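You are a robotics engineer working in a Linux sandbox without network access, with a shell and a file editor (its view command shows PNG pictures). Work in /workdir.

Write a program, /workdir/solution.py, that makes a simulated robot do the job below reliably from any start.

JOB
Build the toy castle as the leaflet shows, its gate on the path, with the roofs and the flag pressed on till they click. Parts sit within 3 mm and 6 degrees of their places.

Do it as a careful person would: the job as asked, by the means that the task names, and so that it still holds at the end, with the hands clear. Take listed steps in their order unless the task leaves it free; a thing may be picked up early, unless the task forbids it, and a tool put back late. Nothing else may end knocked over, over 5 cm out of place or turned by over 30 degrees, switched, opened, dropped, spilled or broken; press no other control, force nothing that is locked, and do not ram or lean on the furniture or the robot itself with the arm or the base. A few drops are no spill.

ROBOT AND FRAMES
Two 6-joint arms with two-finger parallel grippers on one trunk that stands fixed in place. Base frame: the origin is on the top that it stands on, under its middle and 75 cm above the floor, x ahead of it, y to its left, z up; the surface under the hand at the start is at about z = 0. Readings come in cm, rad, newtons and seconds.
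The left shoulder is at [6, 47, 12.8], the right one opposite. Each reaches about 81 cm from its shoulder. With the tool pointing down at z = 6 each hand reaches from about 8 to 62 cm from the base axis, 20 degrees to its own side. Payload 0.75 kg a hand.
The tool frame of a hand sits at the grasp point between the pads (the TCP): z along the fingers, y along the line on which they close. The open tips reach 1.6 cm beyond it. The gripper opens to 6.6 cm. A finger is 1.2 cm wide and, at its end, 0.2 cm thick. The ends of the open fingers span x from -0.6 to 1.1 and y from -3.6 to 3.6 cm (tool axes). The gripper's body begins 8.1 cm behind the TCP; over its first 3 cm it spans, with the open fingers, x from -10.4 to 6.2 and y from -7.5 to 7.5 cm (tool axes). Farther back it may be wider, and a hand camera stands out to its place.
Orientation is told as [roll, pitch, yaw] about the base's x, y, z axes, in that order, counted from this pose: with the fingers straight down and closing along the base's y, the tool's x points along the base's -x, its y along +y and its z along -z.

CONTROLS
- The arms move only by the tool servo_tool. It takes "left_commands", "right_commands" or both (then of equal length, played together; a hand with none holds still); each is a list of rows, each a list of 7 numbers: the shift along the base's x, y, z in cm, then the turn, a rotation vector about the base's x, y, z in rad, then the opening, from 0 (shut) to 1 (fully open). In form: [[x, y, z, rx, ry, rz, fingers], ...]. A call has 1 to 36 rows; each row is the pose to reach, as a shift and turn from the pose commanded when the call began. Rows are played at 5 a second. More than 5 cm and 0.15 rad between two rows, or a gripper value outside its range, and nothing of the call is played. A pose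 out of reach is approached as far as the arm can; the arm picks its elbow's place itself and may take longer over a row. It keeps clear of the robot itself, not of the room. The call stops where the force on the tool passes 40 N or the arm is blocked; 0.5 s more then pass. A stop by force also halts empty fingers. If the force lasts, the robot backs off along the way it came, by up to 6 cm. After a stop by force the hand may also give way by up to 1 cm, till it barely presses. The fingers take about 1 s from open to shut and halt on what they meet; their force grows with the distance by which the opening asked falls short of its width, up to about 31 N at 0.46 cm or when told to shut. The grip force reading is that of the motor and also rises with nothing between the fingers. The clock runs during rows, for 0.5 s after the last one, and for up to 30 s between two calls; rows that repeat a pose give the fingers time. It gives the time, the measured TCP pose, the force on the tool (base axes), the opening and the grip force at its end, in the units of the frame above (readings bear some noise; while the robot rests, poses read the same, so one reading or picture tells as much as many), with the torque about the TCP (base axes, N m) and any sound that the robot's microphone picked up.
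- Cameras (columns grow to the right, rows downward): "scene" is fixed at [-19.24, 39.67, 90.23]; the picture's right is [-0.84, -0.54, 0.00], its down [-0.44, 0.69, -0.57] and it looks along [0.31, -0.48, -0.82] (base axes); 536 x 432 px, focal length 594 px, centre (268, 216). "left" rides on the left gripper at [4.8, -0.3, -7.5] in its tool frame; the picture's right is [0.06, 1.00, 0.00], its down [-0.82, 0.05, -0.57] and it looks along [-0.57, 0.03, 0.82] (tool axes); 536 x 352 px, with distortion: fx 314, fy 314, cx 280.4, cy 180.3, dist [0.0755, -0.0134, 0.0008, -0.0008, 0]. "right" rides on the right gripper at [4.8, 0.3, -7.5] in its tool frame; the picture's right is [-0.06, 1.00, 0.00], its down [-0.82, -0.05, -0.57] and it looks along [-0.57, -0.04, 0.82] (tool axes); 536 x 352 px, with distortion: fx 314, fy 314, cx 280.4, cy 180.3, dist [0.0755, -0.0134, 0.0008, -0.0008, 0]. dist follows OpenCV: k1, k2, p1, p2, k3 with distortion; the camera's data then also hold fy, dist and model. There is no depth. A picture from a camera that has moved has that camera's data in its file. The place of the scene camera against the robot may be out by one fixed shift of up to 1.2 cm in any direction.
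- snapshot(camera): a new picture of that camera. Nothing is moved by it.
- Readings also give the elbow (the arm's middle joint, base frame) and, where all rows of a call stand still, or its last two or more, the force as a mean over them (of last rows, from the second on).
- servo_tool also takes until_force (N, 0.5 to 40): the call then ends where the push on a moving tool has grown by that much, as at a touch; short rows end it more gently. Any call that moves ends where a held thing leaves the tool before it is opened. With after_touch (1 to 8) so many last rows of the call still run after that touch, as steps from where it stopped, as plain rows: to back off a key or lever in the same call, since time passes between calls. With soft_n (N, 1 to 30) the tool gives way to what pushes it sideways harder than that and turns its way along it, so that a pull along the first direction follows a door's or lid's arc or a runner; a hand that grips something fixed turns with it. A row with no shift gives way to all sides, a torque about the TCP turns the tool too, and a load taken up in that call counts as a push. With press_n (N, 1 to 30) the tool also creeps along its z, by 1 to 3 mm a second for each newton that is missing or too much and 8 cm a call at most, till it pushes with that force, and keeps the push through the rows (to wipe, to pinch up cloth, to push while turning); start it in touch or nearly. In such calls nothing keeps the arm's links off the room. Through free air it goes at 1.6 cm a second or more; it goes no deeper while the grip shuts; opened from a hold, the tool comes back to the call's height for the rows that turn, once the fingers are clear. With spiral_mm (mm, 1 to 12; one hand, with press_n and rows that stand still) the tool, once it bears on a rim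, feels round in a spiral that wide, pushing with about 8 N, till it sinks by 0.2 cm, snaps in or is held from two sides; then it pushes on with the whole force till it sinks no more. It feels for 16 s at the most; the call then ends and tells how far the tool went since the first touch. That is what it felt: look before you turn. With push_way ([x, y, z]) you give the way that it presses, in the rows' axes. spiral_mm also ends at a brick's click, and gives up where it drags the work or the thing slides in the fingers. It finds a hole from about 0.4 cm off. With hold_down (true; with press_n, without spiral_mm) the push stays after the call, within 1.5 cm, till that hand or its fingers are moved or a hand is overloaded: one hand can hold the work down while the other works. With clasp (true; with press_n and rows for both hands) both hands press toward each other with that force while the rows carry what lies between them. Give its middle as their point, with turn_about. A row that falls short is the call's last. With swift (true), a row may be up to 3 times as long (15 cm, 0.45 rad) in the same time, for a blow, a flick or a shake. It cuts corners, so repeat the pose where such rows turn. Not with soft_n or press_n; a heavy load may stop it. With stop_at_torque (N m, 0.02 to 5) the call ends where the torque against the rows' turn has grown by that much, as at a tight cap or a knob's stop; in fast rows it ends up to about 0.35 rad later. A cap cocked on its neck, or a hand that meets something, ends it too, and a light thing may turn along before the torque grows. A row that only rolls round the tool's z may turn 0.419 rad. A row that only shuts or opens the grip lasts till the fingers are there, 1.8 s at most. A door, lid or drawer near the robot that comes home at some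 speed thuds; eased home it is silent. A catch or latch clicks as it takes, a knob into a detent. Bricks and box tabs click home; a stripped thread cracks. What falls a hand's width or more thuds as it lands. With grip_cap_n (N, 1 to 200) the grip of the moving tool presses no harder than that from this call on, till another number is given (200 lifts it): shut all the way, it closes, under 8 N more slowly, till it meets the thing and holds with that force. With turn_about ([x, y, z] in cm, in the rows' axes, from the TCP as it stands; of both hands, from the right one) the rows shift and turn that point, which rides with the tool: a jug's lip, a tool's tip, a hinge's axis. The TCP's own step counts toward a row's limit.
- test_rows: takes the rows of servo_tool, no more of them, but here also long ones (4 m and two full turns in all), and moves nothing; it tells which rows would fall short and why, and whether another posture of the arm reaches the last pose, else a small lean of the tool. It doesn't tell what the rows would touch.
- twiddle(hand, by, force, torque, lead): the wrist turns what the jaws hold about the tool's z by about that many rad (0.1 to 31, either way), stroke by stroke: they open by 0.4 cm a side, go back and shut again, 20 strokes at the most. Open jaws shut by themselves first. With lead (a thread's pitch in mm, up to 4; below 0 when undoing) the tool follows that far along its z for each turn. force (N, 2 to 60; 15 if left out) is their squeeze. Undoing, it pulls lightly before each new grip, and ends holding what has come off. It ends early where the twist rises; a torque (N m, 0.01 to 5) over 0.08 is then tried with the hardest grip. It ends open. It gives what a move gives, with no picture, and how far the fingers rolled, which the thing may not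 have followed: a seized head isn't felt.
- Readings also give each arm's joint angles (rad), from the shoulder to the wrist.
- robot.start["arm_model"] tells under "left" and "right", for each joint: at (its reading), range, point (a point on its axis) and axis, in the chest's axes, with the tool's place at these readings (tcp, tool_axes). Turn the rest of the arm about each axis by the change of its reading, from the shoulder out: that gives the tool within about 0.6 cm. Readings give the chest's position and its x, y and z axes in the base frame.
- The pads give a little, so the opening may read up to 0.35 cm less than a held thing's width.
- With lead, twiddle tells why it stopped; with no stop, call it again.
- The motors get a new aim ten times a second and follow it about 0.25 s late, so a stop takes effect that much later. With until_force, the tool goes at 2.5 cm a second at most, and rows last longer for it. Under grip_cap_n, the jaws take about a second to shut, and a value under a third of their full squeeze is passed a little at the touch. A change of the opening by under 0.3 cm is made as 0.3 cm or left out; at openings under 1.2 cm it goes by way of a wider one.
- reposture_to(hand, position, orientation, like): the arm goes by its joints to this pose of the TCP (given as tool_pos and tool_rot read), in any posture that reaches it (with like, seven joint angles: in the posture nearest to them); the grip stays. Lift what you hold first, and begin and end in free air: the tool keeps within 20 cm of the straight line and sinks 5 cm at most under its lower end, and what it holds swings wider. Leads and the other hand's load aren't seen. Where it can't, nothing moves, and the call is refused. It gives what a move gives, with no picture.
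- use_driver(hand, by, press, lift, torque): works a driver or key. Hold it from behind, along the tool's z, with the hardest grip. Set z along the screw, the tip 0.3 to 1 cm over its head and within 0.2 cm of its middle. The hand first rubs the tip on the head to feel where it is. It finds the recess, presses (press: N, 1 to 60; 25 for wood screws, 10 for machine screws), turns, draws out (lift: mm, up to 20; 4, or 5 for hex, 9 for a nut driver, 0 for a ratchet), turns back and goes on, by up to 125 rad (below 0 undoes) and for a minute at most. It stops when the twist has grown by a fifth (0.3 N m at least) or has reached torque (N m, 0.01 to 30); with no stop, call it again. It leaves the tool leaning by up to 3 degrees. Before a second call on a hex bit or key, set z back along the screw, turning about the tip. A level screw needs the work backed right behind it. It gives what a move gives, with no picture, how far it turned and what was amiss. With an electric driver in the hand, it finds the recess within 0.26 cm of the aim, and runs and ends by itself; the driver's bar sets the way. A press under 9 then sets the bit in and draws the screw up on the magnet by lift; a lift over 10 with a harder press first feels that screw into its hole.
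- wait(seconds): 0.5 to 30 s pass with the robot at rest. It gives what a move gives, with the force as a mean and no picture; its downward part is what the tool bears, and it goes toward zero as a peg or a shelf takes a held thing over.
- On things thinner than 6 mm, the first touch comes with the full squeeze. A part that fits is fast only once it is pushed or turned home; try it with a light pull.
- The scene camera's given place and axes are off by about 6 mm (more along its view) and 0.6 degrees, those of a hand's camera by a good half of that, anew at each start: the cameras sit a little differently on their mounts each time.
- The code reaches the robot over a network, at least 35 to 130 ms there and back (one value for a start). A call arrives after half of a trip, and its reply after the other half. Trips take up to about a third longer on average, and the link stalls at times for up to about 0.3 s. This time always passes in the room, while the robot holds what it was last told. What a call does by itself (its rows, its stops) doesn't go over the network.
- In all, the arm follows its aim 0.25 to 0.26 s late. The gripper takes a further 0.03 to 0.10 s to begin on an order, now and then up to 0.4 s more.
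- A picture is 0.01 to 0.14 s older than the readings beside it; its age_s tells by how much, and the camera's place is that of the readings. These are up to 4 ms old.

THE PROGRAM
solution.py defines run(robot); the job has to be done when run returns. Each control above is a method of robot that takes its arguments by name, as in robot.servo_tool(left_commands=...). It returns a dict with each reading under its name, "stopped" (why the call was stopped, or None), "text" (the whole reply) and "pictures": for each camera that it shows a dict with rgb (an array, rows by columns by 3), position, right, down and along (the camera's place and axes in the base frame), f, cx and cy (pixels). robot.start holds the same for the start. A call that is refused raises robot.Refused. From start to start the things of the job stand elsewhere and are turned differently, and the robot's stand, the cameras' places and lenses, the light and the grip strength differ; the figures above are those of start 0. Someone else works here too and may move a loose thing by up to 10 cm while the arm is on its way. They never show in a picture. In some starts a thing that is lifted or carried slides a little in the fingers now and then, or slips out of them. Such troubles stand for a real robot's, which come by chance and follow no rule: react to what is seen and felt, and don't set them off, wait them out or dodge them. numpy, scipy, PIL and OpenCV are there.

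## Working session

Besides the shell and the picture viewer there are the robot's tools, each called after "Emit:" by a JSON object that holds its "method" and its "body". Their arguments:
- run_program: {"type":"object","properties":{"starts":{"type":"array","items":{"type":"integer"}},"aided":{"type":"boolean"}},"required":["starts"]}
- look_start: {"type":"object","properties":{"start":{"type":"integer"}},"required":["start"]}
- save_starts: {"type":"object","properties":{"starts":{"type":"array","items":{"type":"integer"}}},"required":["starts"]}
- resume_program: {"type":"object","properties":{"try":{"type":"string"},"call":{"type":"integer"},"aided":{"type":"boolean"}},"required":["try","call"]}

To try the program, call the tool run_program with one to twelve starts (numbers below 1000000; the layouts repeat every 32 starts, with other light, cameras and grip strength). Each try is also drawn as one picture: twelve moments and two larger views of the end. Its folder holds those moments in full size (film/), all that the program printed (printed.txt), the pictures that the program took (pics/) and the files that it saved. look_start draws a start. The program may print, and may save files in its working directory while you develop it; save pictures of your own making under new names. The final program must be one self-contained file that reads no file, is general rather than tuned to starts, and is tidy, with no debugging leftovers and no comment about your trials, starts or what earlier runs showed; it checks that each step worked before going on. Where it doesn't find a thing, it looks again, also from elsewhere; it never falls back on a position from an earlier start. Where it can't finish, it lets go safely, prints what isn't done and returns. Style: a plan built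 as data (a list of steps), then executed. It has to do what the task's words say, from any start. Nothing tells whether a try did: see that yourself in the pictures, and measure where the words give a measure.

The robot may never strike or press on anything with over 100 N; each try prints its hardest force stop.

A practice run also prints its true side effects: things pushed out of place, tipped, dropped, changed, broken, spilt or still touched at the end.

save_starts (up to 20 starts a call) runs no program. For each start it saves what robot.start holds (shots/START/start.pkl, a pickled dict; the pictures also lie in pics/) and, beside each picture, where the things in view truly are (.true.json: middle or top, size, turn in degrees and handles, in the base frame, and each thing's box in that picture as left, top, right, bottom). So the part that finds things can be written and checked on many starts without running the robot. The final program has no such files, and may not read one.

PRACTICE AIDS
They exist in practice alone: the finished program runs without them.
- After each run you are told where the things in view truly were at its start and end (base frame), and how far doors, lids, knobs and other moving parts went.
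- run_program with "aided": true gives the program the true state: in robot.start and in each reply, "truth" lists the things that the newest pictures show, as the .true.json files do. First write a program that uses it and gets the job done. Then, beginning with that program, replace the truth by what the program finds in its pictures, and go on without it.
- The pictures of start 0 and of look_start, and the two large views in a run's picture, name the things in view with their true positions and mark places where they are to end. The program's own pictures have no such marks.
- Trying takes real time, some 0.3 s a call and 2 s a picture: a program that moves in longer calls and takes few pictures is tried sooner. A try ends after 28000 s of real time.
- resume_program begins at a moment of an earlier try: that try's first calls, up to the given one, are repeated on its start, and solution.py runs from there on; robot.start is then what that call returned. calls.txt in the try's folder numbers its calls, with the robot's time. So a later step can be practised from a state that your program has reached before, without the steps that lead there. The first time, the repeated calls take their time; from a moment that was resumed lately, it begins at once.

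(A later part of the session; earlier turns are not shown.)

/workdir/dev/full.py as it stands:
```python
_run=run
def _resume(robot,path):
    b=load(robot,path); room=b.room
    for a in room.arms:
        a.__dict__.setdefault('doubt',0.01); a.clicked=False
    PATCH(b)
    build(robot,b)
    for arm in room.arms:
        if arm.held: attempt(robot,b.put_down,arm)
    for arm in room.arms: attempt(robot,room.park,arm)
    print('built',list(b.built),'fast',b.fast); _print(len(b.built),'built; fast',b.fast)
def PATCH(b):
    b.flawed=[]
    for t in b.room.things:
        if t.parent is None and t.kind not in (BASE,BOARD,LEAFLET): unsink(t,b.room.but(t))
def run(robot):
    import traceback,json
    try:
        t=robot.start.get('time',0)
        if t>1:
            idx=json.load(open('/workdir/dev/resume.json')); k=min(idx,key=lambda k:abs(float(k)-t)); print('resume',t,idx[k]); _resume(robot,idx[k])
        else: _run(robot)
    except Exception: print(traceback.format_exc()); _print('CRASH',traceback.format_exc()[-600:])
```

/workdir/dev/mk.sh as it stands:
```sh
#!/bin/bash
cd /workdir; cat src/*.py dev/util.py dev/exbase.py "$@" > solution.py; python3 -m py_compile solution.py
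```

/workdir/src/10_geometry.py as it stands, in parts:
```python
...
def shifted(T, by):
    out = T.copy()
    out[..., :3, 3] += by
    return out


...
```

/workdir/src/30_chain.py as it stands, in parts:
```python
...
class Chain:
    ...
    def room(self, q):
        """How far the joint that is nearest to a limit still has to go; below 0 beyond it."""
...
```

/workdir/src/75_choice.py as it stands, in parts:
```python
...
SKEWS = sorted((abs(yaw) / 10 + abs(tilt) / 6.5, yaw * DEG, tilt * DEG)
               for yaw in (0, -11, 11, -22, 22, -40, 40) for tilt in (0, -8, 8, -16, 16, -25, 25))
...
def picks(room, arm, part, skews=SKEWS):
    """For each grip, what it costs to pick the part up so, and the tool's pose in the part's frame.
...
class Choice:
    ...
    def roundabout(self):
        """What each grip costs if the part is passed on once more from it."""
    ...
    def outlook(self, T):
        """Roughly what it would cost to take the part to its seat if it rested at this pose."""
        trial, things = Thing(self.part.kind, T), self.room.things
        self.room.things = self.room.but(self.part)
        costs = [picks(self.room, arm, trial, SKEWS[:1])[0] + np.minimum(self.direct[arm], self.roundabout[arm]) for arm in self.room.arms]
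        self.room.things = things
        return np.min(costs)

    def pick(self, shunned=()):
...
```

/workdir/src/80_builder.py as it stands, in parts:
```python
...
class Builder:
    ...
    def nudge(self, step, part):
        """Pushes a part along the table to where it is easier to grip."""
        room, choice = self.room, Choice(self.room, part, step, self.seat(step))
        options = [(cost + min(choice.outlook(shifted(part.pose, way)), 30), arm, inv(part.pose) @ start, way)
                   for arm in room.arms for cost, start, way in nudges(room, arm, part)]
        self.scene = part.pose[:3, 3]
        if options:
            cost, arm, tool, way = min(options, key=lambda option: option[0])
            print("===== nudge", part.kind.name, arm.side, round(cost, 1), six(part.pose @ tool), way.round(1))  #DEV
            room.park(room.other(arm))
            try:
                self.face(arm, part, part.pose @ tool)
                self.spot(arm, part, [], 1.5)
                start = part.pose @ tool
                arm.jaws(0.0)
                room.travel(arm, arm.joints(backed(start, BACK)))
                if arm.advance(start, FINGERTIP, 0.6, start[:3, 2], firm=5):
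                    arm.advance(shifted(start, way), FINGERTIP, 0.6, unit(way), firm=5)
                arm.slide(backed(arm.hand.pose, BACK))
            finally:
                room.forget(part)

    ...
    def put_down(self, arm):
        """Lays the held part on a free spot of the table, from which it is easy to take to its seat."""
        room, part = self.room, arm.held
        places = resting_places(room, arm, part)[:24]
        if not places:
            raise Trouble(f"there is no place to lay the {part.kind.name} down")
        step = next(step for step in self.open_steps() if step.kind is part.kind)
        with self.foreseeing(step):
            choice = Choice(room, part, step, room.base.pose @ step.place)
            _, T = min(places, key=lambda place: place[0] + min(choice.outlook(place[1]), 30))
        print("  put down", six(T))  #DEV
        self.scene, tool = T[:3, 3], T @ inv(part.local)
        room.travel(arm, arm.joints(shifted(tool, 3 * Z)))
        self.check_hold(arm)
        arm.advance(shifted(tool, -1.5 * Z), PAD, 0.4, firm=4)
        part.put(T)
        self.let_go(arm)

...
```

```bash
cd /workdir && cat src/78_finder.py
```

```text
# ---------------------------------------------------------------- recognising things

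WIDE_FIT = (6, 4, 3, 2, 1.4, 1, 0.7)
SURE, FAIR = 0.78, 0.55


def resting(thing, shift=0.5, lift=0.15, tilt=0.02):
    """How well the pose of a thing is known that rests on something level."""
    middle = apply(thing.pose, thing.shape.solid.middle)
    return trust((shift, shift, lift), (tilt, tilt, 0.15), shifted(thing.pose, -middle))


def merit(views, thing, things):
    """How well a thing's edges and colour agree with the views, from 0 to 1."""
    (cover, _), = seek(views, thing.shape, [thing.pose], np.zeros((1, 3)), [t for t in things if t is not thing], 0.1)
    hits, count = sum(view.agreement(thing, things) for view in views)
    return np.sqrt(cover * hits / (count + 10))


def turn_right(views, thing, things, keep=0.0):
    """Of the turns in which the thing looks alike, gives it the one that agrees best; tells by what lead.

    The turn that it has starts with a lead of keep.
    """
    local, scores = thing.local, []
    for alike in thing.kind.alike:
        thing.local = local @ alike
        edges = sum(view.agreement(thing, things) for view in views) @ (1.0, -0.7)
        marks = sum(np.clip(view.darkness(thing, things) - 0.25, -0.2, 0.2).sum() for view in views)
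        scores.append(edges + 25 * marks + keep * (not scores))
    thing.local = local @ thing.kind.alike[np.argmax(scores)]
    return np.diff(sorted([-np.inf] + scores))[-1]


@dataclass(order=True)
class Find:
    """A thing as it was recognised, with its merit and its lead over the turns that look alike."""
    merit: float = 0.0
    lead: float = np.inf
    thing: Thing = field(default=None, compare=False)


def settle(views, thing, things, spreads, blurs=WIDE_FIT, turning=True):
    """Lays a resting thing on the edges of the views."""
    pairs, hands = [(view, thing) for view in views], {view.hand: view.hand.local for view in views}
    loose, lead = {hand: trust(0.1, 0.003) for hand in hands}, np.inf
    fit(pairs, {thing: resting(thing, *spreads), **loose}, things, blurs)
    if turning and len(thing.kind.alike) > 1:
        lead = turn_right(views, thing, things)
        fit(pairs, {thing: resting(thing, *spreads), **loose}, things, (2, 1))
    found = Find(merit(views, thing, things), lead, thing)
    for hand, local in hands.items():
        hand.local = local
    return found


def unsink(thing, things):
    """Lifts a thing that seems to have sunk a little into the table or a stand."""
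    floors = [(TABLE, np.eye(4))] + [(t.shape.bulk, t.pose) for t in things if t.kind in (BASE, BOARD)]
    poses = np.array([shifted(thing.pose, height * Z) for height in np.arange(0, 0.55, 0.05)])
    thing.put(poses[np.argmax(clearance([(thing.shape.cloud, poses)], floors, 0.1) > -0.03)])


def recognise(views, kind, poses, step, things, free=(0.15, 0.02), turning=True):
    """The thing of this kind that suits the views best, sought up to ten steps away from these poses."""
    best = Find()
    for cover, T in seek(views, kind.shape, poses, lattice(10 * step, step), things, step / 2)[:3] if views else ():
        if cover > 0.3 and best.merit < 0.82:
            blurs = (10, 8) * (step > 0.5) + WIDE_FIT
            best = max(best, settle(views, Thing(kind, T), things, (step + 0.3, *free), blurs, turning))
    return best


# ---------------------------------------------------------------- looking over the table

FLOORS = ("table", "brown", "green")
LOOSE_PARTS = [[BOARD], [TALL_TOWER, SHORT_TOWER, SHORT_TOWER], [RED_ROOF], [DARK_ROOF, DARK_ROOF],
               [WALL, WALL, GATE], [PORTCULLIS], [FLAG]]


def slab(height):
    return [(Solid([box(-80, 120, -120, 120, -5, height)]), np.eye(4))]


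class Finder:
    """Looks over the table and finds the things on it."""

    def __init__(self, room):
        self.room, self.views = room, []

    # -- looking

    def look(self, arm, q):
        """Takes a picture at these joint angles, or from as near to them as the arm gets."""
        try:
            if not self.room.other(arm).held:
                self.room.park(self.room.other(arm))
            self.room.travel(arm, q)
        except Trouble as trouble:
            print("Looking from elsewhere:", trouble)
        self.views.append(self.room.look(arm))
        return self.views[-1]

    def screens(self):
        return [(thing.shape.bulk, thing.pose) for thing in self.room.things if thing.shape.hides]

    def best_views(self, point, count=4):
        """The views that show this point of the table best."""
        scores = [view.coverage(point[None] * (1, 1, 0), self.screens(), 28)[0] for view in self.views]
        return [self.views[k] for k in np.argsort(scores)[::-1][:count] if scores[k] > max(0.004, 0.03 * max(scores))]

    def sweep(self, enough=0.4):
        """Looks where the table has been seen least; tells whether there was such a place."""
        points = self.room.floor(4.0)
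        points, screens = points[self.room.usable_floor(points)], self.screens()
        points = points[np.all([solid.distance(apply(inv(T), points)) > 2 for solid, T in screens], axis=0)] if screens else points
        wishes = np.prod([np.ones(len(points))] + [1 - 0.8 * view.coverage(points, screens, 55) for view in self.views], axis=0)
        gaze = self.room.widest_gaze(points, wishes ** 2, 36, 50) if (wishes > enough).sum() > 8 else None
        if gaze:
            self.look(*gaze)
        return bool(gaze)

    def look_closer(self, point):
        gaze = self.room.widest_gaze(point[None], np.ones(1), 20, 30) or self.room.widest_gaze(point[None], np.ones(1), 30, 45)
        if gaze:
            self.look(*gaze)

    def look_round(self, points):
        """Pictures of these points of the castle from three sides."""
        room, views = self.room, []
        middle = points.mean(axis=0)
        for bearing in yaw_of(room.base.pose) + np.array([-90, 30, 150]) * DEG:
            eyes = []
            for arm in room.arms:
                poses = room.gazes(arm, middle, 22, 34, 1.1, 400)
                q, good = room.usable(arm, poses, room.obstacles(arm, alone=True), MARGIN + 0.5)
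                sides = unit((poses @ arm.eye)[:, :3, 3] - middle) @ (np.cos(bearing), np.sin(bearing), 0.6)
                eyes += [(sides[k] - np.abs(q[k] - arm.q).max() / 20, arm, q[k]) for k in np.flatnonzero(good & (np.abs(q[:, 3]) < 1.3))]
            if eyes:
                views.append(self.look(*max(eyes, key=lambda entry: entry[0])[1:]))
        return views

    # -- finding

    def lead(self, shape, duds=()):
        """The spot of the table at which the views agree best on a patch of a shape's colour that is not explained."""
        points = self.room.floor(0.5) + Z
        known = [(t.shape.solid, t.pose) for t in self.room.things if t.shape.colour == shape.colour]
        known += [(t.shape.bulk, t.pose) for t in self.room.things if t.kind is LEAFLET]
        known += [(PATH, t.pose) for t in self.room.things if t.kind is BASE and shape.colour == "tan"]
        votes, voters = np.zeros((2, *points.shape[:2]))
        for view in self.views:
            unknown = view.valid & ~cv2.dilate(view.covered(known + view.screens), np.ones((11, 11), np.uint8))
            patches = cv2.medianBlur(view.tinted(shape.colour), 5) & unknown
            away = cv2.distanceTransform(1 - patches, cv2.DIST_L2, 3)
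            seen = apply(inv(view.camera.pose), points)
            at = view.lens.indices(view.lens.project(seen))[::-1]
            weight = unknown[at] * (seen[..., 2] > 5) / (1 + (seen ** 2).sum(-1) / 1000)
            yes = away[at] * seen[..., 2] < 0.6 * view.lens.f
            no = ~yes & (view.tinted(*FLOORS)[at] > 0)
            votes, voters = votes + weight * (yes - 1.5 * no), voters + weight * (yes | no)
        votes = np.maximum(votes, 0) / (voters + 0.5) * self.room.usable_floor(points)
        votes = cv2.GaussianBlur(votes, (0, 0), shape.solid.radius * 0.7)
        for dud in duds:
            votes[np.linalg.norm(points - dud, axis=-1) < shape.solid.radius + 1] = 0
        return points.reshape(-1, 3)[votes.argmax()] * (1, 1, 0) if votes.max() > 0.04 else None

    def identify(self, kinds, point):
        """The thing of one of these kinds that lies about this point of the table."""
        views, things, best = self.best_views(point), self.room.things, Find()
        step = 0.3 if kinds[0].shape.solid.radius < 8 else 0.6
        floors = [0.0] + [height for t in things for kind, height in ((BOARD, 0.9), (BASE, 1.33))
                          if t.kind is kind and step < 0.5 and t.shape.bulk.distance(apply(inv(t.pose), [point]))[0] < 3]
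        for way, kind, height in itertools.product(range(3), dict.fromkeys(kinds), floors):
            if way < len(kind.rests) and best.merit < (0.82 if way else 1):
                poses = [shifted(T, point + height * Z) for T in kind.rests[way]]
                free = (0.6, 0.2) if len(floors) > 1 or kind is FLAG else (0.15, 0.02)
                best = max(best, recognise(views, kind, poses, step, things, free))
        return best

    def examine(self, point, guess):
        """Makes a guess about this point of the table, and again after closer looks while it is not sure."""
        found = guess()
        for looks in range(3):
            if found.merit > SURE - 0.07 * looks and found.lead > 20 and len(self.best_views(point)) > 1:
                break
            self.look_closer(point)
            found = guess()
            if found.merit < 0.35:
                break
        NOTE(self, point, found)  #DEV
        if found.merit > FAIR:
            unsink(found.thing, self.room.things)
            self.room.things.append(found.thing)
            return found.thing
        return None

    def find_in_slots(self, kinds):
        """Finds the parts that stand in the board, and strikes them off the list."""
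        for board, kind in itertools.product(self.room.all_of(BOARD), SLOTS):
            for T in board.pose @ np.array(SLOTS[kind]):
                taken = any(gap(thing.pose, T)[0] < 2 for thing in self.room.all_of(kind))
                if kind in kinds and not taken:
                    point = T[:3, 3] * (1, 1, 0)
                    if self.examine(point, lambda: recognise(self.best_views(point), kind, [T], 0.12, self.room.things,
                                                             (0.1, 0.03), False)):
                        kinds.remove(kind)
                        self.room.things[-1].put(self.room.things[-1].pose, board)

    def find(self, kinds):
        """Finds a thing for each of these kinds, which have one colour."""
        kinds, duds = list(kinds), []
        self.find_in_slots(kinds)
        for _ in range(14):
            point = self.lead(kinds[0].shape, duds) if kinds else None
            if point is not None:
                def guess():
                    anew = self.lead(kinds[0].shape, duds)
                    near = anew is not None and np.linalg.norm(anew - point) < 7
                    return self.identify(kinds, anew if near else point)
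                thing = self.examine(point, guess)
                if thing:
                    kinds.remove(thing.kind)
                else:
                    duds.append(point)
            elif not (kinds and self.sweep(0.1)):
                break

    def find_missing(self):
        for kinds in LOOSE_PARTS:
            missing = list(kinds)
            for thing in self.room.things:
                if thing.kind in missing:
                    missing.remove(thing.kind)
            if missing:
                self.find(missing)

    def review(self, point):
        """Looks anew about this point, where something has changed, and finds again whatever has moved."""
        room, self.views = self.room, []
        for arm in room.arms:
            if not arm.held:
                room.rise(arm, slab(11))
        room.unseen = slab(11)
        try:
            for spread, near, far in ((12, 36, 48), (8, 28, 40)):
                points = point * (1, 1, 0) + lattice(spread, spread / 3)
                gaze = room.widest_gaze(points, np.ones(len(points)), near, far)
                if gaze:
                    self.look(*gaze)
            for thing in sorted(room.things, key=lambda thing: len(thing.lineage())):
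                if thing.parent in [None] + room.all_of(BOARD) and thing in room.things and thing.kind is not LEAFLET:
                    self.confirm(thing)
            self.find_missing()
        finally:
            room.unseen = []

    def confirm(self, thing):
        """Forgets a part that is not where it was, and follows the base or the board if it has moved."""
        room = self.room
        views = [view for view in self.views if view.agreement(thing, room.things)[1] > 40]
        if views and thing.kind in (BASE, BOARD):
            self.follow_stand(thing, views)
        elif views and seek(views, thing.shape, [thing.pose], lattice(1.2, 0.3), room.but(thing), 0.2)[0][0] < 0.45:
            print("  forget", thing.kind.name, seek(views, thing.shape, [thing.pose], lattice(1.2, 0.3), room.but(thing), 0.2)[0][0])  #DEV
            room.forget(thing)

    def follow_stand(self, stand, views):
        """Finds the base or the board again, with what stands on it."""
        room, before, things = self.room, stand.pose, self.room.things
        group = [thing for thing in things if stand in thing.lineage()]

        def refit(found):
            starts = [{stand: placed(*T[:2, 3], 0, yaw_of(before) + wrap(yaw_of(T) - yaw_of(before), 2 * PI / len(stand.kind.alike)))}
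                      for T in (one.thing.pose for one in found if one.thing)]
            fit_from(starts, views, group, lambda: {stand: resting(stand, 0.6, 0.05, 0.002)}, things, WIDE_FIT)
            print("  stand", stand.kind.name, round(edge_share(views, group, things), 2), six(inv(before) @ stand.pose))  #DEV
            return edge_share(views, group, things) > 0.5

        if not refit([recognise(views, stand.kind, [before], 0.2, room.but(stand), turning=False)]):
            self.look_closer(before[:3, 3] * (1, 1, 0))
            room.forget(stand)
            spot, views = self.lead(stand.shape), self.views
            found = [] if spot is None else [self.identify([stand.kind], spot)]
            if refit(found) or stand.kind is BASE:
                room.things = things

    # -- the first survey

    def glance(self, arm):
        """A look over the middle of the table, which also tells the table's colour."""
        points = self.room.floor(2.0)
        points = points[self.room.usable_floor(points) & (points[..., 0] < 38)]
        wishes = 1 / (1 + (np.linalg.norm(points - (25, 0, 0), axis=1) / 12) ** 4)
        gaze = self.room.widest_gaze(points, wishes, 42, 55, [arm])
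        if gaze is None:
            raise Trouble("no place to look over the table from")
        view = self.look(*gaze)
        arm.white = np.median(view.lens.pick(view.smooth, view.pixels(points[view.unhidden(points, [])])), axis=0) + 1
        return view

    def find_base(self):
        room = self.room
        for arm in room.arms * 3:
            view = self.glance(arm)
            self.views = [view]
            point = self.lead(BASE.shape)
            if point is not None and not room.things:
                poses = [shifted(T, point) for T in BASE.rests[0]]
                found = recognise([view], BASE, poses, 0.6, [], (2.0, 0.1))
                NOTE(self, point, found)  #DEV
                room.things = [found.thing] if found.merit > FAIR + 0.1 else []
            if room.things and all(one.white is not None for one in room.arms):
                room.base, self.views = room.things[0], []
                return
        raise Trouble("the base is nowhere to be seen")

    def calibrate_on_base(self, sightings, near, far, count):
        """Takes each arm through postures in which it sees the base, and calibrates it by them."""
        room, base = self.room, self.room.base
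        for arm in room.arms:
            wanted = count + sum(s.arm is arm for s in sightings)
            for q in itertools.chain(*(room.telling_postures(arm, base.pose[:3, 3], near, far, count) for _ in range(2))):
                if sum(s.arm is arm for s in sightings) < wanted:
                    view = self.look(arm, q)
                    poses = [base.pose @ placed(yaw=yaw) for yaw in np.arange(-2, 3) * 0.07]
                    seen = Thing(BASE, seek([view], BASE.shape, poses, lattice(10, 0.6), [], 0.3)[0][1])
                    weight = fit([(view, seen)], {seen: trust(2, 0.1)}, (), (10, 8) + WIDE_FIT)
                    print("   sighting", arm.side, round(merit([view], seen, ()), 2), six(inv(base.pose) @ seen.pose))  #DEV
                    if merit([view], seen, ()) > FAIR + 0.1:
                        sightings.append(Sighting(arm, view.q, inv(view.camera.pose) @ seen.pose, weight))
                        misfits = calibrate(room.arms, base, sightings)
            if sum(s.arm is arm for s in sightings) < wanted - 1:
                raise Trouble(f"the {arm.side} camera does not find the base")
        print("   misfits", misfits.round(1))  #DEV
        for view in self.views:
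            view.renew()

    def find_leaflet(self):
        for _ in range(5):
            poses = [[placed(55, y, 0, yaw - PI / 2) for yaw in np.arange(-5, 6) * 0.08] for y in (-24, -8, 8, 24)]
            found = max(recognise(self.views, LEAFLET, some, 1.3, []) for some in poses)
            if found.merit > FAIR:
                found = recognise(self.views, LEAFLET, [found.thing.pose], 0.6, [])
                NOTE(self, found.thing.pose[:3, 3], found)  #DEV
                self.room.things.append(found.thing)
                return True
            self.sweep(0.0)
        return False

    def find_edges(self):
        """Finds how far the table has been seen to reach."""
        xs, ys = np.arange(20.0, 85), np.arange(-85.0, 85)
        points = np.stack(np.broadcast_arrays(xs[:, None], ys, 0.0), axis=-1).reshape(-1, 3)
        votes = sum(view.unhidden(points, self.screens()) * (
            view.lens.pick(view.tinted("table") & ~view.tinted("grey", "black"), view.pixels(points)) - 0.5)
            for view in self.views).reshape(len(xs), len(ys))
        rows, columns = np.sign(votes[:, np.abs(ys) < 54]).sum(1) > 8, np.sign(votes[xs < 58]).sum(0) > 4
        self.room.bound(xs[(xs > 59) & ~rows].min(initial=80) - 1.5, ys[(ys < -57) & ~columns].max(initial=-80) + 1.5,
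                        ys[(ys > 54) & ~columns].min(initial=80) - 1)

    def survey(self):
        """Calibrates the arms and finds all things, keeping the hands above whatever has not been seen yet."""
        room, sightings = self.room, []
        for arm in room.arms:
            arm.jaws(WIDEST)
            if arm.hand.pose[2, 3] < 27:
                arm.follow([arm.q - (0, 0.3, 0, 0, 0, 0)])
        room.things, room.unseen = [], slab(27)
        self.find_base()
        self.calibrate_on_base(sightings, 40, 50, 3)
        if not self.find_leaflet():
            raise Trouble("the leaflet is nowhere to be seen")
        room.unseen = slab(11)
        self.calibrate_on_base(sightings, 24, 32, 5)
        turn_right(self.views, room.base, room.things)
        for _ in range(6):
            self.find_edges()
            if not self.sweep():
                break
        self.find_missing()
        room.unseen = []
        return True
```

```bash
cd /workdir && cat src/60_room.py src/35_body.py src/40_arm.py
```

```text
# ---------------------------------------------------------------- moving about the room

TABLE = Solid([box(-80, 120, -120, 120, -50, 0)])
POLE = Solid([np.vstack([ring(5.5, 0, 12), ring(5.5, 100, 12) - (15, 0, 0)])])
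MARGIN = 2.0
LEVERS = np.array([45.0, 45.0, 35.0, 20.0, 22.0, 9.0])
GAZE = np.array([-0.42, 0.0, 0.907])


def backed(tools, by):
    return tools @ pose((0, 0, -by))


def tilted(yaw, lean=0.0, toward=0.0):
    """The tool pointing down, turned by yaw, its wrist then leant toward that bearing."""
    return pose(turn=lean * np.array([-np.sin(toward), np.cos(toward), 0])) @ placed(yaw=yaw) @ spin("y", PI)


class Room:
    """The arms and the things, and ways between them."""

    def __init__(self, robot):
        self.robot = robot
        self.arms = [Arm(robot, side) for side in ("left", "right")]
        self.things, self.unseen = [], []
        self.random = np.random.default_rng(0)
        self.bound(59.0, -57.0, 54.0)

    def bound(self, far, right, left):
        """Sets the table's edges. Walls stand at the far and the right one, and another table at the left."""
        self.edges = (far, right, left)
        self.walls = [(Solid([corners]), np.eye(4)) for corners in (
            box(far, 200, -200, 200, -50, 200), box(-200, 200, -200, right, -50, 200), box(-200, 200, left + 16, 200, -50, 200))]

    def floor(self, step):
        """A grid of points over the table."""
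        far, right, left = self.edges
        return np.stack(np.broadcast_arrays(np.arange(far - 80, far, step)[:, None], np.arange(right, left, step), 0.0), axis=-1)

    def usable_floor(self, points):
        """Tells for points of the table whether a part may lie there and be reached."""
        far, right, left = self.edges
        x, y = points[..., 0], points[..., 1]
        shoulder = np.min([np.linalg.norm(points[..., :2] - arm.chain.root[:2, 3], axis=-1) for arm in self.arms], axis=0)
        return ((11.5 < shoulder) & (shoulder < 66) & (np.hypot(x, y) > 6) & (max(far - 78, -8) < x) & (x < far - 2)
                & (right + 2 < y) & (y < left - 1.5))

    def all_of(self, kind):
        return [thing for thing in self.things if thing.kind is kind]

    def but(self, thing):
        return [other for other in self.things if other is not thing]

    def forget(self, thing):
        """Strikes a thing, and what rides on it, off the list of those whose places are known."""
        self.things = [other for other in self.things if thing not in other.lineage()]

    def other(self, arm):
        return self.arms[arm is self.arms[0]]

    def obstacles(self, arm, but=(), alone=False):
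        """What this arm must not touch; alone, the other arm is taken to have made way."""
        things = [t for t in self.things if t is not arm.held and t not in but]
        others = self.other(arm).solids()
        return ([(TABLE, np.eye(4)), (POLE, np.eye(4))] + arm.solids()[:1] + others[:1 if alone else None]
                + [(t.shape.bulk, t.pose) for t in things] + self.walls + self.unseen)

    def clear(self, arm, q, obstacles, enough=MARGIN, widths=None):
        """How far the arm is from the obstacles at each of these joint angles.

        It is taken as it is now, with what it holds, or else bare with its fingers at these widths.
        Going by its own readings, the robot also keeps the hand out of a zone round the arm's foot.
        """
        _, _, wrists, _, tools = arm.chain.links(q + arm.offsets)
        held = [(arm.held.shape.cloud, tools @ arm.held.local)] if arm.held and widths is None else []
        widths = arm.width if widths is None else widths
        allowed = clearance(hand_clouds(arm.chain.tool(q), widths), [(FORBIDDEN, arm.chain.root)], enough)
        return np.minimum(allowed, clearance(hand_clouds(tools, widths) + held + [(FOREARM_CLOUD, wrists)], obstacles, enough))

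    def usable(self, arm, poses, obstacles, margin=MARGIN):
        """The joint angles for these poses of the tool, and which of them are in reach and free."""
        q = arm.joints(poses)
        good = arm.chain.room(q) > 0.03
        if good.any():
            good[good] = self.clear(arm, q[good], obstacles, margin) >= margin
        return q, good

    def route(self, arm, goal):
        """Joint angles that lead freely to the goal, or None."""
        obstacles = self.obstacles(arm)
        ends = np.array([arm.q, goal])
        tips = arm.tool(ends)[:, :3, 3]
        at_ends = self.clear(arm, ends, obstacles) - 0.15
        least_room = min(0.0, arm.chain.room(ends).min() - 0.01)

        def free(a, b):
            q = np.linspace(a, b, 2 + int(np.abs(a - b) @ LEVERS / 2.5))
            if arm.chain.room(q).min() < least_room:
                return False
            away = np.linalg.norm(arm.tool(q)[:, None, :3, 3] - tips, axis=2)
            need = np.minimum(MARGIN, (at_ends + 0.2 * away).min(axis=1))
            return (self.clear(arm, q, obstacles) >= need).all()

        if free(*ends):
            return [goal]
        raised = [end + up * np.array([0, -1, fold, 0, 0.5, 0]) for end in ends
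                  for up, fold in ((0.12, 0), (0.3, 0.3), (0.55, 0.5), (0.8, 0.9))]
        mixed = ends[0] + self.random.uniform(-0.1, 1.1, (60, 6)) * (ends[1] - ends[0])
        mixed += self.random.normal((0, -0.4, 0.15, 0, 0, 0), (0.15, 0.3, 0.3, 0.2, 0.3, 0.3), (60, 6))
        drawn = arm.joints(np.array([shifted(backed(T, back), up * Z) for T in arm.tool(ends)
                                     for back, up in ((0, 4), (0, 9), (4, 0), (9, 0))]))
        stops = np.vstack([raised, drawn, mixed])
        stops[:, 4] = np.clip(stops[:, 4], 0.3, 2.0)
        stops = stops[arm.chain.room(stops) > 0]
        stops = np.vstack([ends, stops[self.clear(arm, stops, obstacles) >= MARGIN]])
        lengths = np.linalg.norm((stops[:, None] - stops) * LEVERS, axis=2) + 3
        lengths[0, 1] = lengths[1, 0] = np.inf
        checked = set()
        for _ in range(300):
            distance, before = dijkstra(lengths, indices=0, return_predecessors=True)
            if not np.isfinite(distance[1]):
                break
            way = [1]
            while way[0] != 0:
                way.insert(0, before[way[0]])
            for i, j in zip(way, way[1:]):
                if (i, j) not in checked and not free(stops[i], stops[j]):
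                    lengths[i, j] = lengths[j, i] = np.inf
                    break
                checked.add((i, j))
            else:
                return list(stops[way[1:]])
        return None

    def travel(self, arm, goal):
        """Takes the arm to these joint angles; the other arm makes way if it has to."""
        other = self.other(arm)
        if arm.chain.room(goal) < -0.04:
            raise Trouble(f"a pose is out of the {arm.side} arm's reach")
        path = self.route(arm, goal) if self.clear(arm, goal[None], other.solids())[0] >= MARGIN else None
        if path is None:
            if not other.held:
                self.park(other)
            path = self.route(arm, goal)
        if path is None:
            raise Trouble(f"no free way for the {arm.side} arm")
        arm.expect(arm.follow(path))
        arm.learn_aim(goal)

    def park(self, arm):
        """Folds the arm up at its own side."""
        goal = np.array([0.15 * arm.chain.inward, -0.55, 1.75, 0, 1.6, 0])
        if np.abs(arm.q - goal).max() > 0.1:
            path = self.route(arm, goal)
            if path is None or not arm.follow(path):
                raise Trouble(f"the {arm.side} arm cannot make way")

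    def rise(self, arm, low):
        """Takes the hand up till it is clear of these low obstacles."""
        if self.clear(arm, arm.q[None], low)[0] < MARGIN:
            poses = np.array([shifted(backed(arm.hand.pose, back), up * Z) for up in range(3, 19, 3) for back in (0, 4)])
            q, good = self.usable(arm, poses, self.obstacles(arm) + low)
            self.travel(arm, q[good][0]) if good.any() else self.park(arm)

    def look(self, arm):
        return arm.look(self.other(arm).solids() + [(POLE, np.eye(4))])

    def gazes(self, arm, points, near, far, most_lean, count):
        """Poses of the tool, drawn by lot, from which the camera has one of these points in plain view."""
        poses = []
        for point in self.random.choice(np.reshape(points, (-1, 3)), count):
            yaw, lean, toward, distance = self.random.uniform((-PI, 0, -PI, near), (PI, most_lean, PI, far))
            T = tilted(yaw, lean, toward)
            poses.append(shifted(T, point - apply(T, arm.eye[:3, 3] + distance * GAZE)))
        return np.array(poses)

    def best_gazes(self, arm, poses, things, loose, wanted, count=40):
        """Joint angles for some of these poses; first those from which a look at the things leaves the least doubt.

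        loose holds the weights with which nodes are known so far; the rows of wanted tell how
        what is to be measured changes when they move.
        """
        q, good = self.usable(arm, poses, self.obstacles(arm), MARGIN + 0.7)
        valid, screens = arm.lens.past_fingers(arm.eye, arm.width), self.other(arm).solids()
        ranked = []
        for k in np.flatnonzero(good)[:count]:
            sight = Sight(arm, Node(poses[k]), valid, screens)
            weight = block_diag(*loose.values(), trust(0.15, 0.006))
            for thing in things:
                which = sight.visible(thing.shape, thing.pose, solids_of(self.things, thing))
                points, _, normals, _ = sight.edges(thing.shape, thing.pose, which)
                rows = sight.slopes(thing, points, normals, [*loose, sight.hand]) if len(which) else weight[:0]
                weight = weight + rows.T @ rows / 2
            doubt = np.sqrt(np.trace(wanted @ np.linalg.inv(weight)[:-6, :-6] @ wanted.T)) * (1 + np.abs(q[k] - arm.q).max() / 12)
            ranked.append((doubt, k))
        return [q[k] for _, k in sorted(ranked)]

    def widest_gaze(self, points, wishes, near, far, arms=None):
        """The arm and the joint angles from which the most is seen of these points, or None."""
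        best = (0.0, None)
        for arm in (arm for arm in arms or self.arms if not arm.held):
            other = self.other(arm)
            poses = self.gazes(arm, self.random.choice(points, 100, p=wishes / wishes.sum()), near, far, 0.7, 500)
            q, good = self.usable(arm, poses, self.obstacles(arm, alone=not other.held), MARGIN + 0.5)
            valid = arm.lens.past_fingers(arm.eye, arm.width)
            screens = [(t.shape.bulk, t.pose) for t in self.things] + [(POLE, np.eye(4))] + other.solids()[:None if other.held else 1]
            for k in np.flatnonzero(good & (np.abs(q[:, 3]) < 1.3))[:40]:
                sight = Sight(arm, Node(poses[k]), valid, arm.solids(q[k])[:2])
                gain = wishes @ sight.coverage(points, screens, 1.2 * far) / (1 + np.abs(q[k] - arm.q).max() / 15)
                best = max(best, (gain, (arm, q[k])), key=lambda entry: entry[0])
        return best[1]

    def telling_postures(self, arm, point, near, far, count):
        """Postures that look at a point in ways that tell the most about the arm's errors, in a short order."""
        poses = self.gazes(arm, point, near, far, 0.75, 500)
        q, good = self.usable(arm, poses, self.obstacles(arm, alone=True), 3.5)
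        q = q[good & (poses[:, 2, :3] @ GAZE < -0.7) & (np.abs(q[:, 3]) < 1.2)]
        effects = [np.hstack([arm.chain.jacobian(one), adjoint(arm.eye)]) for one in q]
        gains = np.array([effect.T @ STANCE @ effect for effect in effects])
        known, chosen = np.diag(1 / np.square(JOINT_SPREAD + EYE_SPREAD)), []
        for _ in range(min(count, len(q))):
            best = int(np.argmax(np.linalg.slogdet(known + gains)[1]))
            known, gains[best] = known + gains[best], 0
            chosen.append(q[best])
        order = [arm.q]
        while chosen:
            order.append(chosen.pop(int(np.argmin([np.abs(one - order[-1]).max() for one in chosen]))))
        return order[1:]


# ---------------------------------------------------------------- the robot's body

PAD = np.array([0.25, 0.0, 0.0])


def finger_shape(sign):
    """A finger with its inner face at y = 0, from sections of (z, half width, inner y, outer y)."""
    cuts = [box(PAD[0] - half, PAD[0] + half, sign * inner, sign * outer, z, z) for z, half, inner, outer in (
        (1.63, 0.52, 0.05, 0.27), (-2.4, 1.55, 0.35, 1.8), (-4.3, 2.5, 0.5, 2.5), (-5.6, 2.75, 0.55, 2.6),
        (-7.0, 2.0, 0.5, 2.5))]
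    return Solid([np.vstack(pair) for pair in zip(cuts, cuts[1:])])


FINGERS = {sign: finger_shape(sign) for sign in (-1, 1)}
HAND = Solid([box(-2.3, 2.7, -7.5, 7.5, -9.8, -7.0), box(-4.3, 2.7, -2.4, 2.4, -16.0, -9.0),
              box(-10.4, -4.0, -2.6, 2.6, -14.0, -8.1), box(3.7, 6.1, -1.4, 1.4, -8.8, -6.7),
              prism(ring(3.8, 0, 8)[:, :2], -23.0, -13.0)])
FOREARM = Solid([prism(ring(3.8, 0, 8)[:, :2], -33.0, 2.0)])
UPPER_ARM = Solid([prism(ring(5.5, 0, 8)[:, :2], -32.0, 3.0)])
TURRET = Solid([prism(ring(radius, 0, 12)[:, :2], -12.8, top) for radius, top in ((6.5, 3.0), (7.6, -4.8), (11.0, -11.6))])
FORBIDDEN = Solid([prism(np.vstack([ring(7.9, 0, 16, PI / 16)[:, :2] + (x, y) for x in (-12, 3.3) for y in (-2.6, 2.6)]), -9.6, -4.8)])
FINGER_CLOUDS = [(sign, Cloud(Solid([piece]).skin(spacing), extra)) for sign in (-1, 1)
                 for piece, spacing, extra in zip(FINGERS[sign].pieces, (0.45, 0.9, 1.2, 1.2), (0, 0.2, 0.3, 0.4))]
HAND_CLOUDS = [Cloud(Solid([piece]).skin(spacing), extra)
               for piece, spacing, extra in zip(HAND.pieces, (1.5, 1.8, 1.8, 0.8, 1.8), (0.6, 0.8, 0.8, 0.3, 0.8))]
FOREARM_CLOUD = Cloud(FOREARM.skin(4.0), 1.5)


def gripper(width):
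    """The solids of a hand with their poses in the tool's frame."""
    return [(FINGERS[sign], pose((0, sign * width / 2, 0))) for sign in (-1, 1)] + [(HAND, np.eye(4))]


def hand_clouds(tools, widths):
    fingers = {sign: shifted(tools, tools[:, :3, 1] * np.reshape(widths, (-1, 1)) * sign / 2) for sign in (-1, 1)}
    return [(cloud, fingers[sign]) for sign, cloud in FINGER_CLOUDS] + [(cloud, tools) for cloud in HAND_CLOUDS]


def clearance(movers, obstacles, enough):
    """For each of the poses that the moving clouds take, how far they are from the obstacles, up to enough."""
    middles = np.array([poses[:, :3, :3] @ cloud.middle + poses[:, :3, 3] for cloud, poses in movers])
    reach = np.array([[cloud.radius + cloud.extra + enough] for cloud, _ in movers])
    least = np.full(middles.shape[1], float(enough))
    for solid, T in obstacles:
        back = inv(T)
        near = solid.distance(apply(back, middles.reshape(-1, 3))).reshape(middles.shape[:2]) < reach
        for k in np.flatnonzero(near.any(axis=1)):
            cloud, poses = movers[k]
            which = near[k] & (least > -0.3)
            if which.any():
                there = back @ poses[which]
                points = cloud.points @ np.swapaxes(there[:, :3, :3], 1, 2) + there[:, None, :3, 3]
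                apart = solid.distance(points.reshape(-1, 3)).reshape(len(there), -1).min(axis=1)
                least[which] = np.minimum(least[which], apart - cloud.extra)
    return least


# ---------------------------------------------------------------- an arm

TOOL_DOWN = np.diag([-1.0, 1.0, -1.0])
WIDEST = 6.6


class Trouble(Exception):
    """A step did not go as planned."""


class Arm:
    """Moves one arm and knows where its hand truly is."""

    def __init__(self, robot, side):
        self.robot, self.side = robot, side
        self.chain = Chain(robot.start, side)
        self.offsets = np.zeros(6)
        self.opening, self.held, self.white = 1.0, None, None
        self.clicked, self.free_push, self.halt, self.held_width = False, None, None, 0.0
        self.note(robot.start)
        self.mount = inv(self.chain.tool(self.q)) @ camera_pose(robot.start["pictures"][side])
        self.eye, self.lens = self.mount, Lens(robot.start["pictures"][side])
        self.aim, self.doubt = self.idle_aim(), 0.01

    # -- where it is

    def note(self, reply):
        """Takes in the readings of a reply."""
        self.reply = reply
        self.width = reply[f"{self.side}_width"]
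        self.clicked = self.clicked or any(sound in str(reply.get("heard")) for sound in ("snap", "click"))
        if extra(reply): print("   reply", self.side, reply["time"], extra(reply))  #DEV
        turn = Rotation.from_euler("xyz", reply[f"{self.side}_tool_rot"]).as_matrix() @ TOOL_DOWN
        read = frame(reply[f"{self.side}_tool_pos"], *turn.T)
        q = np.delete(reply[f"{self.side}_joint angles"], 2) * self.chain.signs
        weights = np.array([0.1] * 3 + [1.0] * 3)
        rows = np.vstack([self.chain.jacobian(q) * weights[:, None], np.eye(6)])
        off = np.r_[twist(inv(self.chain.tool(q)) @ read) * weights, np.zeros(6)]
        self.stand(q + np.linalg.lstsq(rows, off, rcond=None)[0])

    def stand(self, q):
        self.q, self.hand = q, Node(self.tool(q))
        if self.held:
            self.held.parent = self.hand

    def tool(self, q):
        return self.chain.tool(q + self.offsets)

    def joints(self, T):
        return self.chain.joints(T) - self.offsets

    def solids(self, q=None):
        """The arm's solids with their poses, as it stands or at these joint angles."""
        shoulder, elbow, wrist, _, tool = self.chain.links((self.q if q is None else q) + self.offsets)
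        return [(TURRET, shoulder), (UPPER_ARM, elbow), (FOREARM, wrist)] + [
            (solid, tool @ T) for solid, T in gripper(self.width)]

    def softness(self):
        """How readily the tool yields to a push from below, against what it does at half reach."""
        lever = np.linalg.norm(self.hand.pose[:2, 3] - self.chain.root[:2, 3])
        return np.clip(lever / 45, 0.55, 1.1) ** 2

    def push(self):
        """The upward force on the tool that would explain the shoulder's torque, friction included."""
        shoulder = self.chain.links(self.q)[0]
        lever = self.chain.tool(self.q)[:3, 3] - shoulder[:3, 3]
        torque = cross(lever, self.reply[f"{self.side}_wrist_force"]) + 100 * np.array(self.reply[f"{self.side}_moment"])
        return torque @ shoulder[:3, 1] / (cross(lever, Z) @ shoulder[:3, 1])

    # -- moving

    def lag(self, q, way):
        """How far the command has to lead each joint against weight and friction when it goes that way."""
        shoulder, elbow, wrist, _, tool = self.chain.links(q)
        weight = apply(tool, (-1, 0, -11))
        lever = [cross(weight - T[:3, 3], (0, 0, -1)) @ T[:3, axis] for T, axis in (
            (shoulder, 2), (shoulder, 1), (elbow, 1), (wrist, 2), (wrist, 1), (tool, 2))]
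        friction = np.array([3.2, 8 + 0.2 * abs(lever[1]), 7.5, 2.0, 2.5, 3.3])
        return (friction * way - np.array([0, 0.52, 0.12, 1.0, 0.4, 0]) * lever) / 1000

    def idle_aim(self):
        """The aim at which the arm stays where it is and presses on nothing."""
        return self.chain.tool(self.q + self.lag(self.q, 0))

    def send(self, aims):
        """Plays these commanded poses; tells whether all of them were played."""
        aims = [T for A, B in zip([self.aim, *aims], aims) for T in toward(A, B, 4.9, 0.148)]
        for first in range(0, len(aims), 36):
            part = aims[first:first + 36]
            rows = [[*(T[:3, 3] - self.aim[:3, 3]), *rotvec(T[:3, :3] @ self.aim[:3, :3].T), self.opening]
                    for T in part]
            self.note(self.robot.servo_tool(**{f"{self.side}_commands": np.round(rows, 5).tolist()}))
            self.aim = part[-1]
            self.halt = self.reply["stopped"] or next((key for key in self.reply if "out of reach" in key), None)
            if self.halt:
                self.aim, self.doubt = self.idle_aim(), 1.0
                return False
        return True

    def learn_aim(self, goal):
        """Corrects what is believed about the robot's aim by where a move through free air has ended."""
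        gain = self.doubt / (self.doubt + 0.1)
        self.aim = shifted(self.aim, gain * (self.chain.tool(self.q) - self.chain.tool(goal))[:3, 3])
        self.doubt = (1 - gain) * self.doubt + 0.001

    def expect(self, done):
        if not done:
            raise Trouble(f"the {self.side} arm was stopped: {self.halt}")

    def follow(self, path, stride=4.0):
        """Goes through these joint angles, by at most so many cm a row."""
        aims, at, last, self.free_push = [], self.q, self.chain.joints(self.aim), None
        if not np.abs(last - at).max() < 0.3:
            last = at
        for q in path:
            ahead = q + self.lag(q, np.clip((q - at) / 0.0015, -1, 1))
            for count in itertools.count(1):
                poses = self.chain.tool(np.linspace(last, ahead, count + 1))
                if (np.max([gap(A, B) for A, B in zip(poses, poses[1:])], axis=0) < (stride, 0.14)).all():
                    break
            aims, at, last = aims + list(poses[1:]), q, ahead
        return self.send(aims + aims[-1:])

    def slide(self, T, stride=1.5):
        """Goes straight to a pose."""
        path = self.joints(np.array(toward(self.hand.pose, T, 2.0, 0.1)))
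        if self.chain.room(path).min() < -0.04:
            raise Trouble("the way is out of reach")
        self.expect(self.follow(path, stride))

    def steer(self, T, point, step, way=-Z, askew=0.011):
        """Moves the aim a step that way, and sideways by as much as this point of the tool is beside its path.

        The path leads to its place at the pose T. The tool is turned only if it stands more askew than told.
        """
        here = self.hand.pose
        turn = rotvec(T[:3, :3] @ here[:3, :3].T)
        aim = pose(turn=0.7 * np.clip(turn, -0.05, 0.05) * (np.linalg.norm(turn) > askew)) @ self.aim
        off = apply(T, point) - apply(here, point)
        off = np.clip(off - (off @ way) * way, -0.5, 0.5) + step * way
        self.expect(self.send([shifted(aim, apply(self.aim, point) + off - apply(aim, point))]))

    def short_of(self, T, point, way=-Z):
        """How far this point of the tool still has to go that way to its place at the pose, and how far aside it is."""
        off = apply(T, point) - apply(self.hand.pose, point)
        return off @ way, np.linalg.norm(off - (off @ way) * way)

    def advance(self, T, point, stride, way=-Z, within=np.inf, firm=8.0):
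        """Goes step by step that way to a pose while this point of the tool is kept on its path.

        It lingers while the point is farther aside than within. It tells whether it got there;
        it ends early where the hand has stopped and pushes so firmly.
        """
        behind, lingered, soft = 0.0, 0, self.softness() if way[2] < -0.7 else 1.0
        for _ in range(150):
            left, aside = self.short_of(T, point, way)
            pressing = behind > soft * (1.3 + firm / 15) or (
                behind > 0.35 * soft and self.push() > max(self.free_push or 0, 3) + firm)
            lingered = lingered + 1 if aside > within and lingered < 3 and (behind < 0.3 or pressing or left < 0.06) else 0
            if (left < 0.06 or pressing) and not lingered or self.clicked:
                break
            step = min(stride * min(0.3 + soft, 1), max(0.6 * left, 0.1 * soft + behind / 3)) + min(behind / 4, 0.1 * soft)
            step = 0.02 * soft if lingered else min(step, 0.3 * soft) if behind > 0.6 * soft else step
            self.steer(T, point, step, way, 0.025 if within < 0.15 else 0.011)
            gone = left - self.short_of(T, point, way)[0]
            behind = max(0.0, behind + step - gone)
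            if gone > 0.06 and self.push() < (np.inf if self.free_push is None else self.free_push + 3):
                self.free_push = max(self.push(), self.free_push or 0)
            TRACE(self, T, point, behind)  #DEV
        return left < 0.06

    def press(self, point, most=30.0):
        """Presses straight down, step by step harder, until there is a click or the hand gives way."""
        start = self.hand.pose
        for _ in range(25):
            lifted, aside = self.short_of(start, point)
            if self.clicked or self.push() > most or -lifted > 0.5 or aside > 0.45:
                break
            self.steer(start, point, 0.19 * self.softness(), askew=0.06)
            PRESS(self, start, point)  #DEV
        return self.clicked

    def lost_hold(self):
        return self.held is not None and self.width < max(0.5 * self.held_width, self.held_width - 1.0)

    def jaws(self, width):
        self.opening = float(np.clip(width / WIDEST, 0, 1))
        self.send([self.aim] * 3)

    def look(self, screens):
        """A new picture of the hand's camera."""
        picture = self.robot.snapshot(camera=self.side)["pictures"][self.side]
        q = self.chain.joints(camera_pose(picture) @ inv(self.mount))
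        if np.abs(q - self.q).max() < 0.05:
            self.stand(q)
        return View(picture, self, screens + self.solids()[:2])
```

```bash
cd /workdir && python3 - <<'E'
p='src/75_choice.py'
s=open(p).read()
old="""        costs = [picks(self.room, arm, trial, SKEWS[:1])[0] + np.minimum(self.direct[arm], self.roundabout[arm]) for arm in self.room.arms]
        self.room.things = things
        return np.min(costs)
"""
new="""        costs = [picks(self.room, arm, trial, SKEWS[:1])[0] + np.minimum(self.direct[arm], self.roundabout[arm]).clip(0, 20)
                 for arm in self.room.arms]
        self.room.things = things
        return min(np.min(costs), 30)
"""
assert old in s
open(p,'w').write(s.replace(old,new))
p='src/80_builder.py'
s=open(p).read()
s=s.replace("min(choice.outlook(shifted(part.pose, way)), 30)","choice.outlook(shifted(part.pose, way))").replace("min(choice.outlook(place[1]), 30)","choice.outlook(place[1])")
open(p,'w').write(s)
E
dev/mk.sh dev/full.py; cat dev/lg.sh
```

```text
#!/bin/bash
# lg.sh RUN START FROM_REGEX [N]
grep -v "^      \|sighting\|reply.*{'stops so far': '[^']*'}" runs/$1_start$2/log.txt | awk "/$3/{p=1} p" | sed 's/  */ /g; s/np.float64//g; s/the commanded pose is now the measured one//' | cut -c1-${5:-170} | head -${4:-80}
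```

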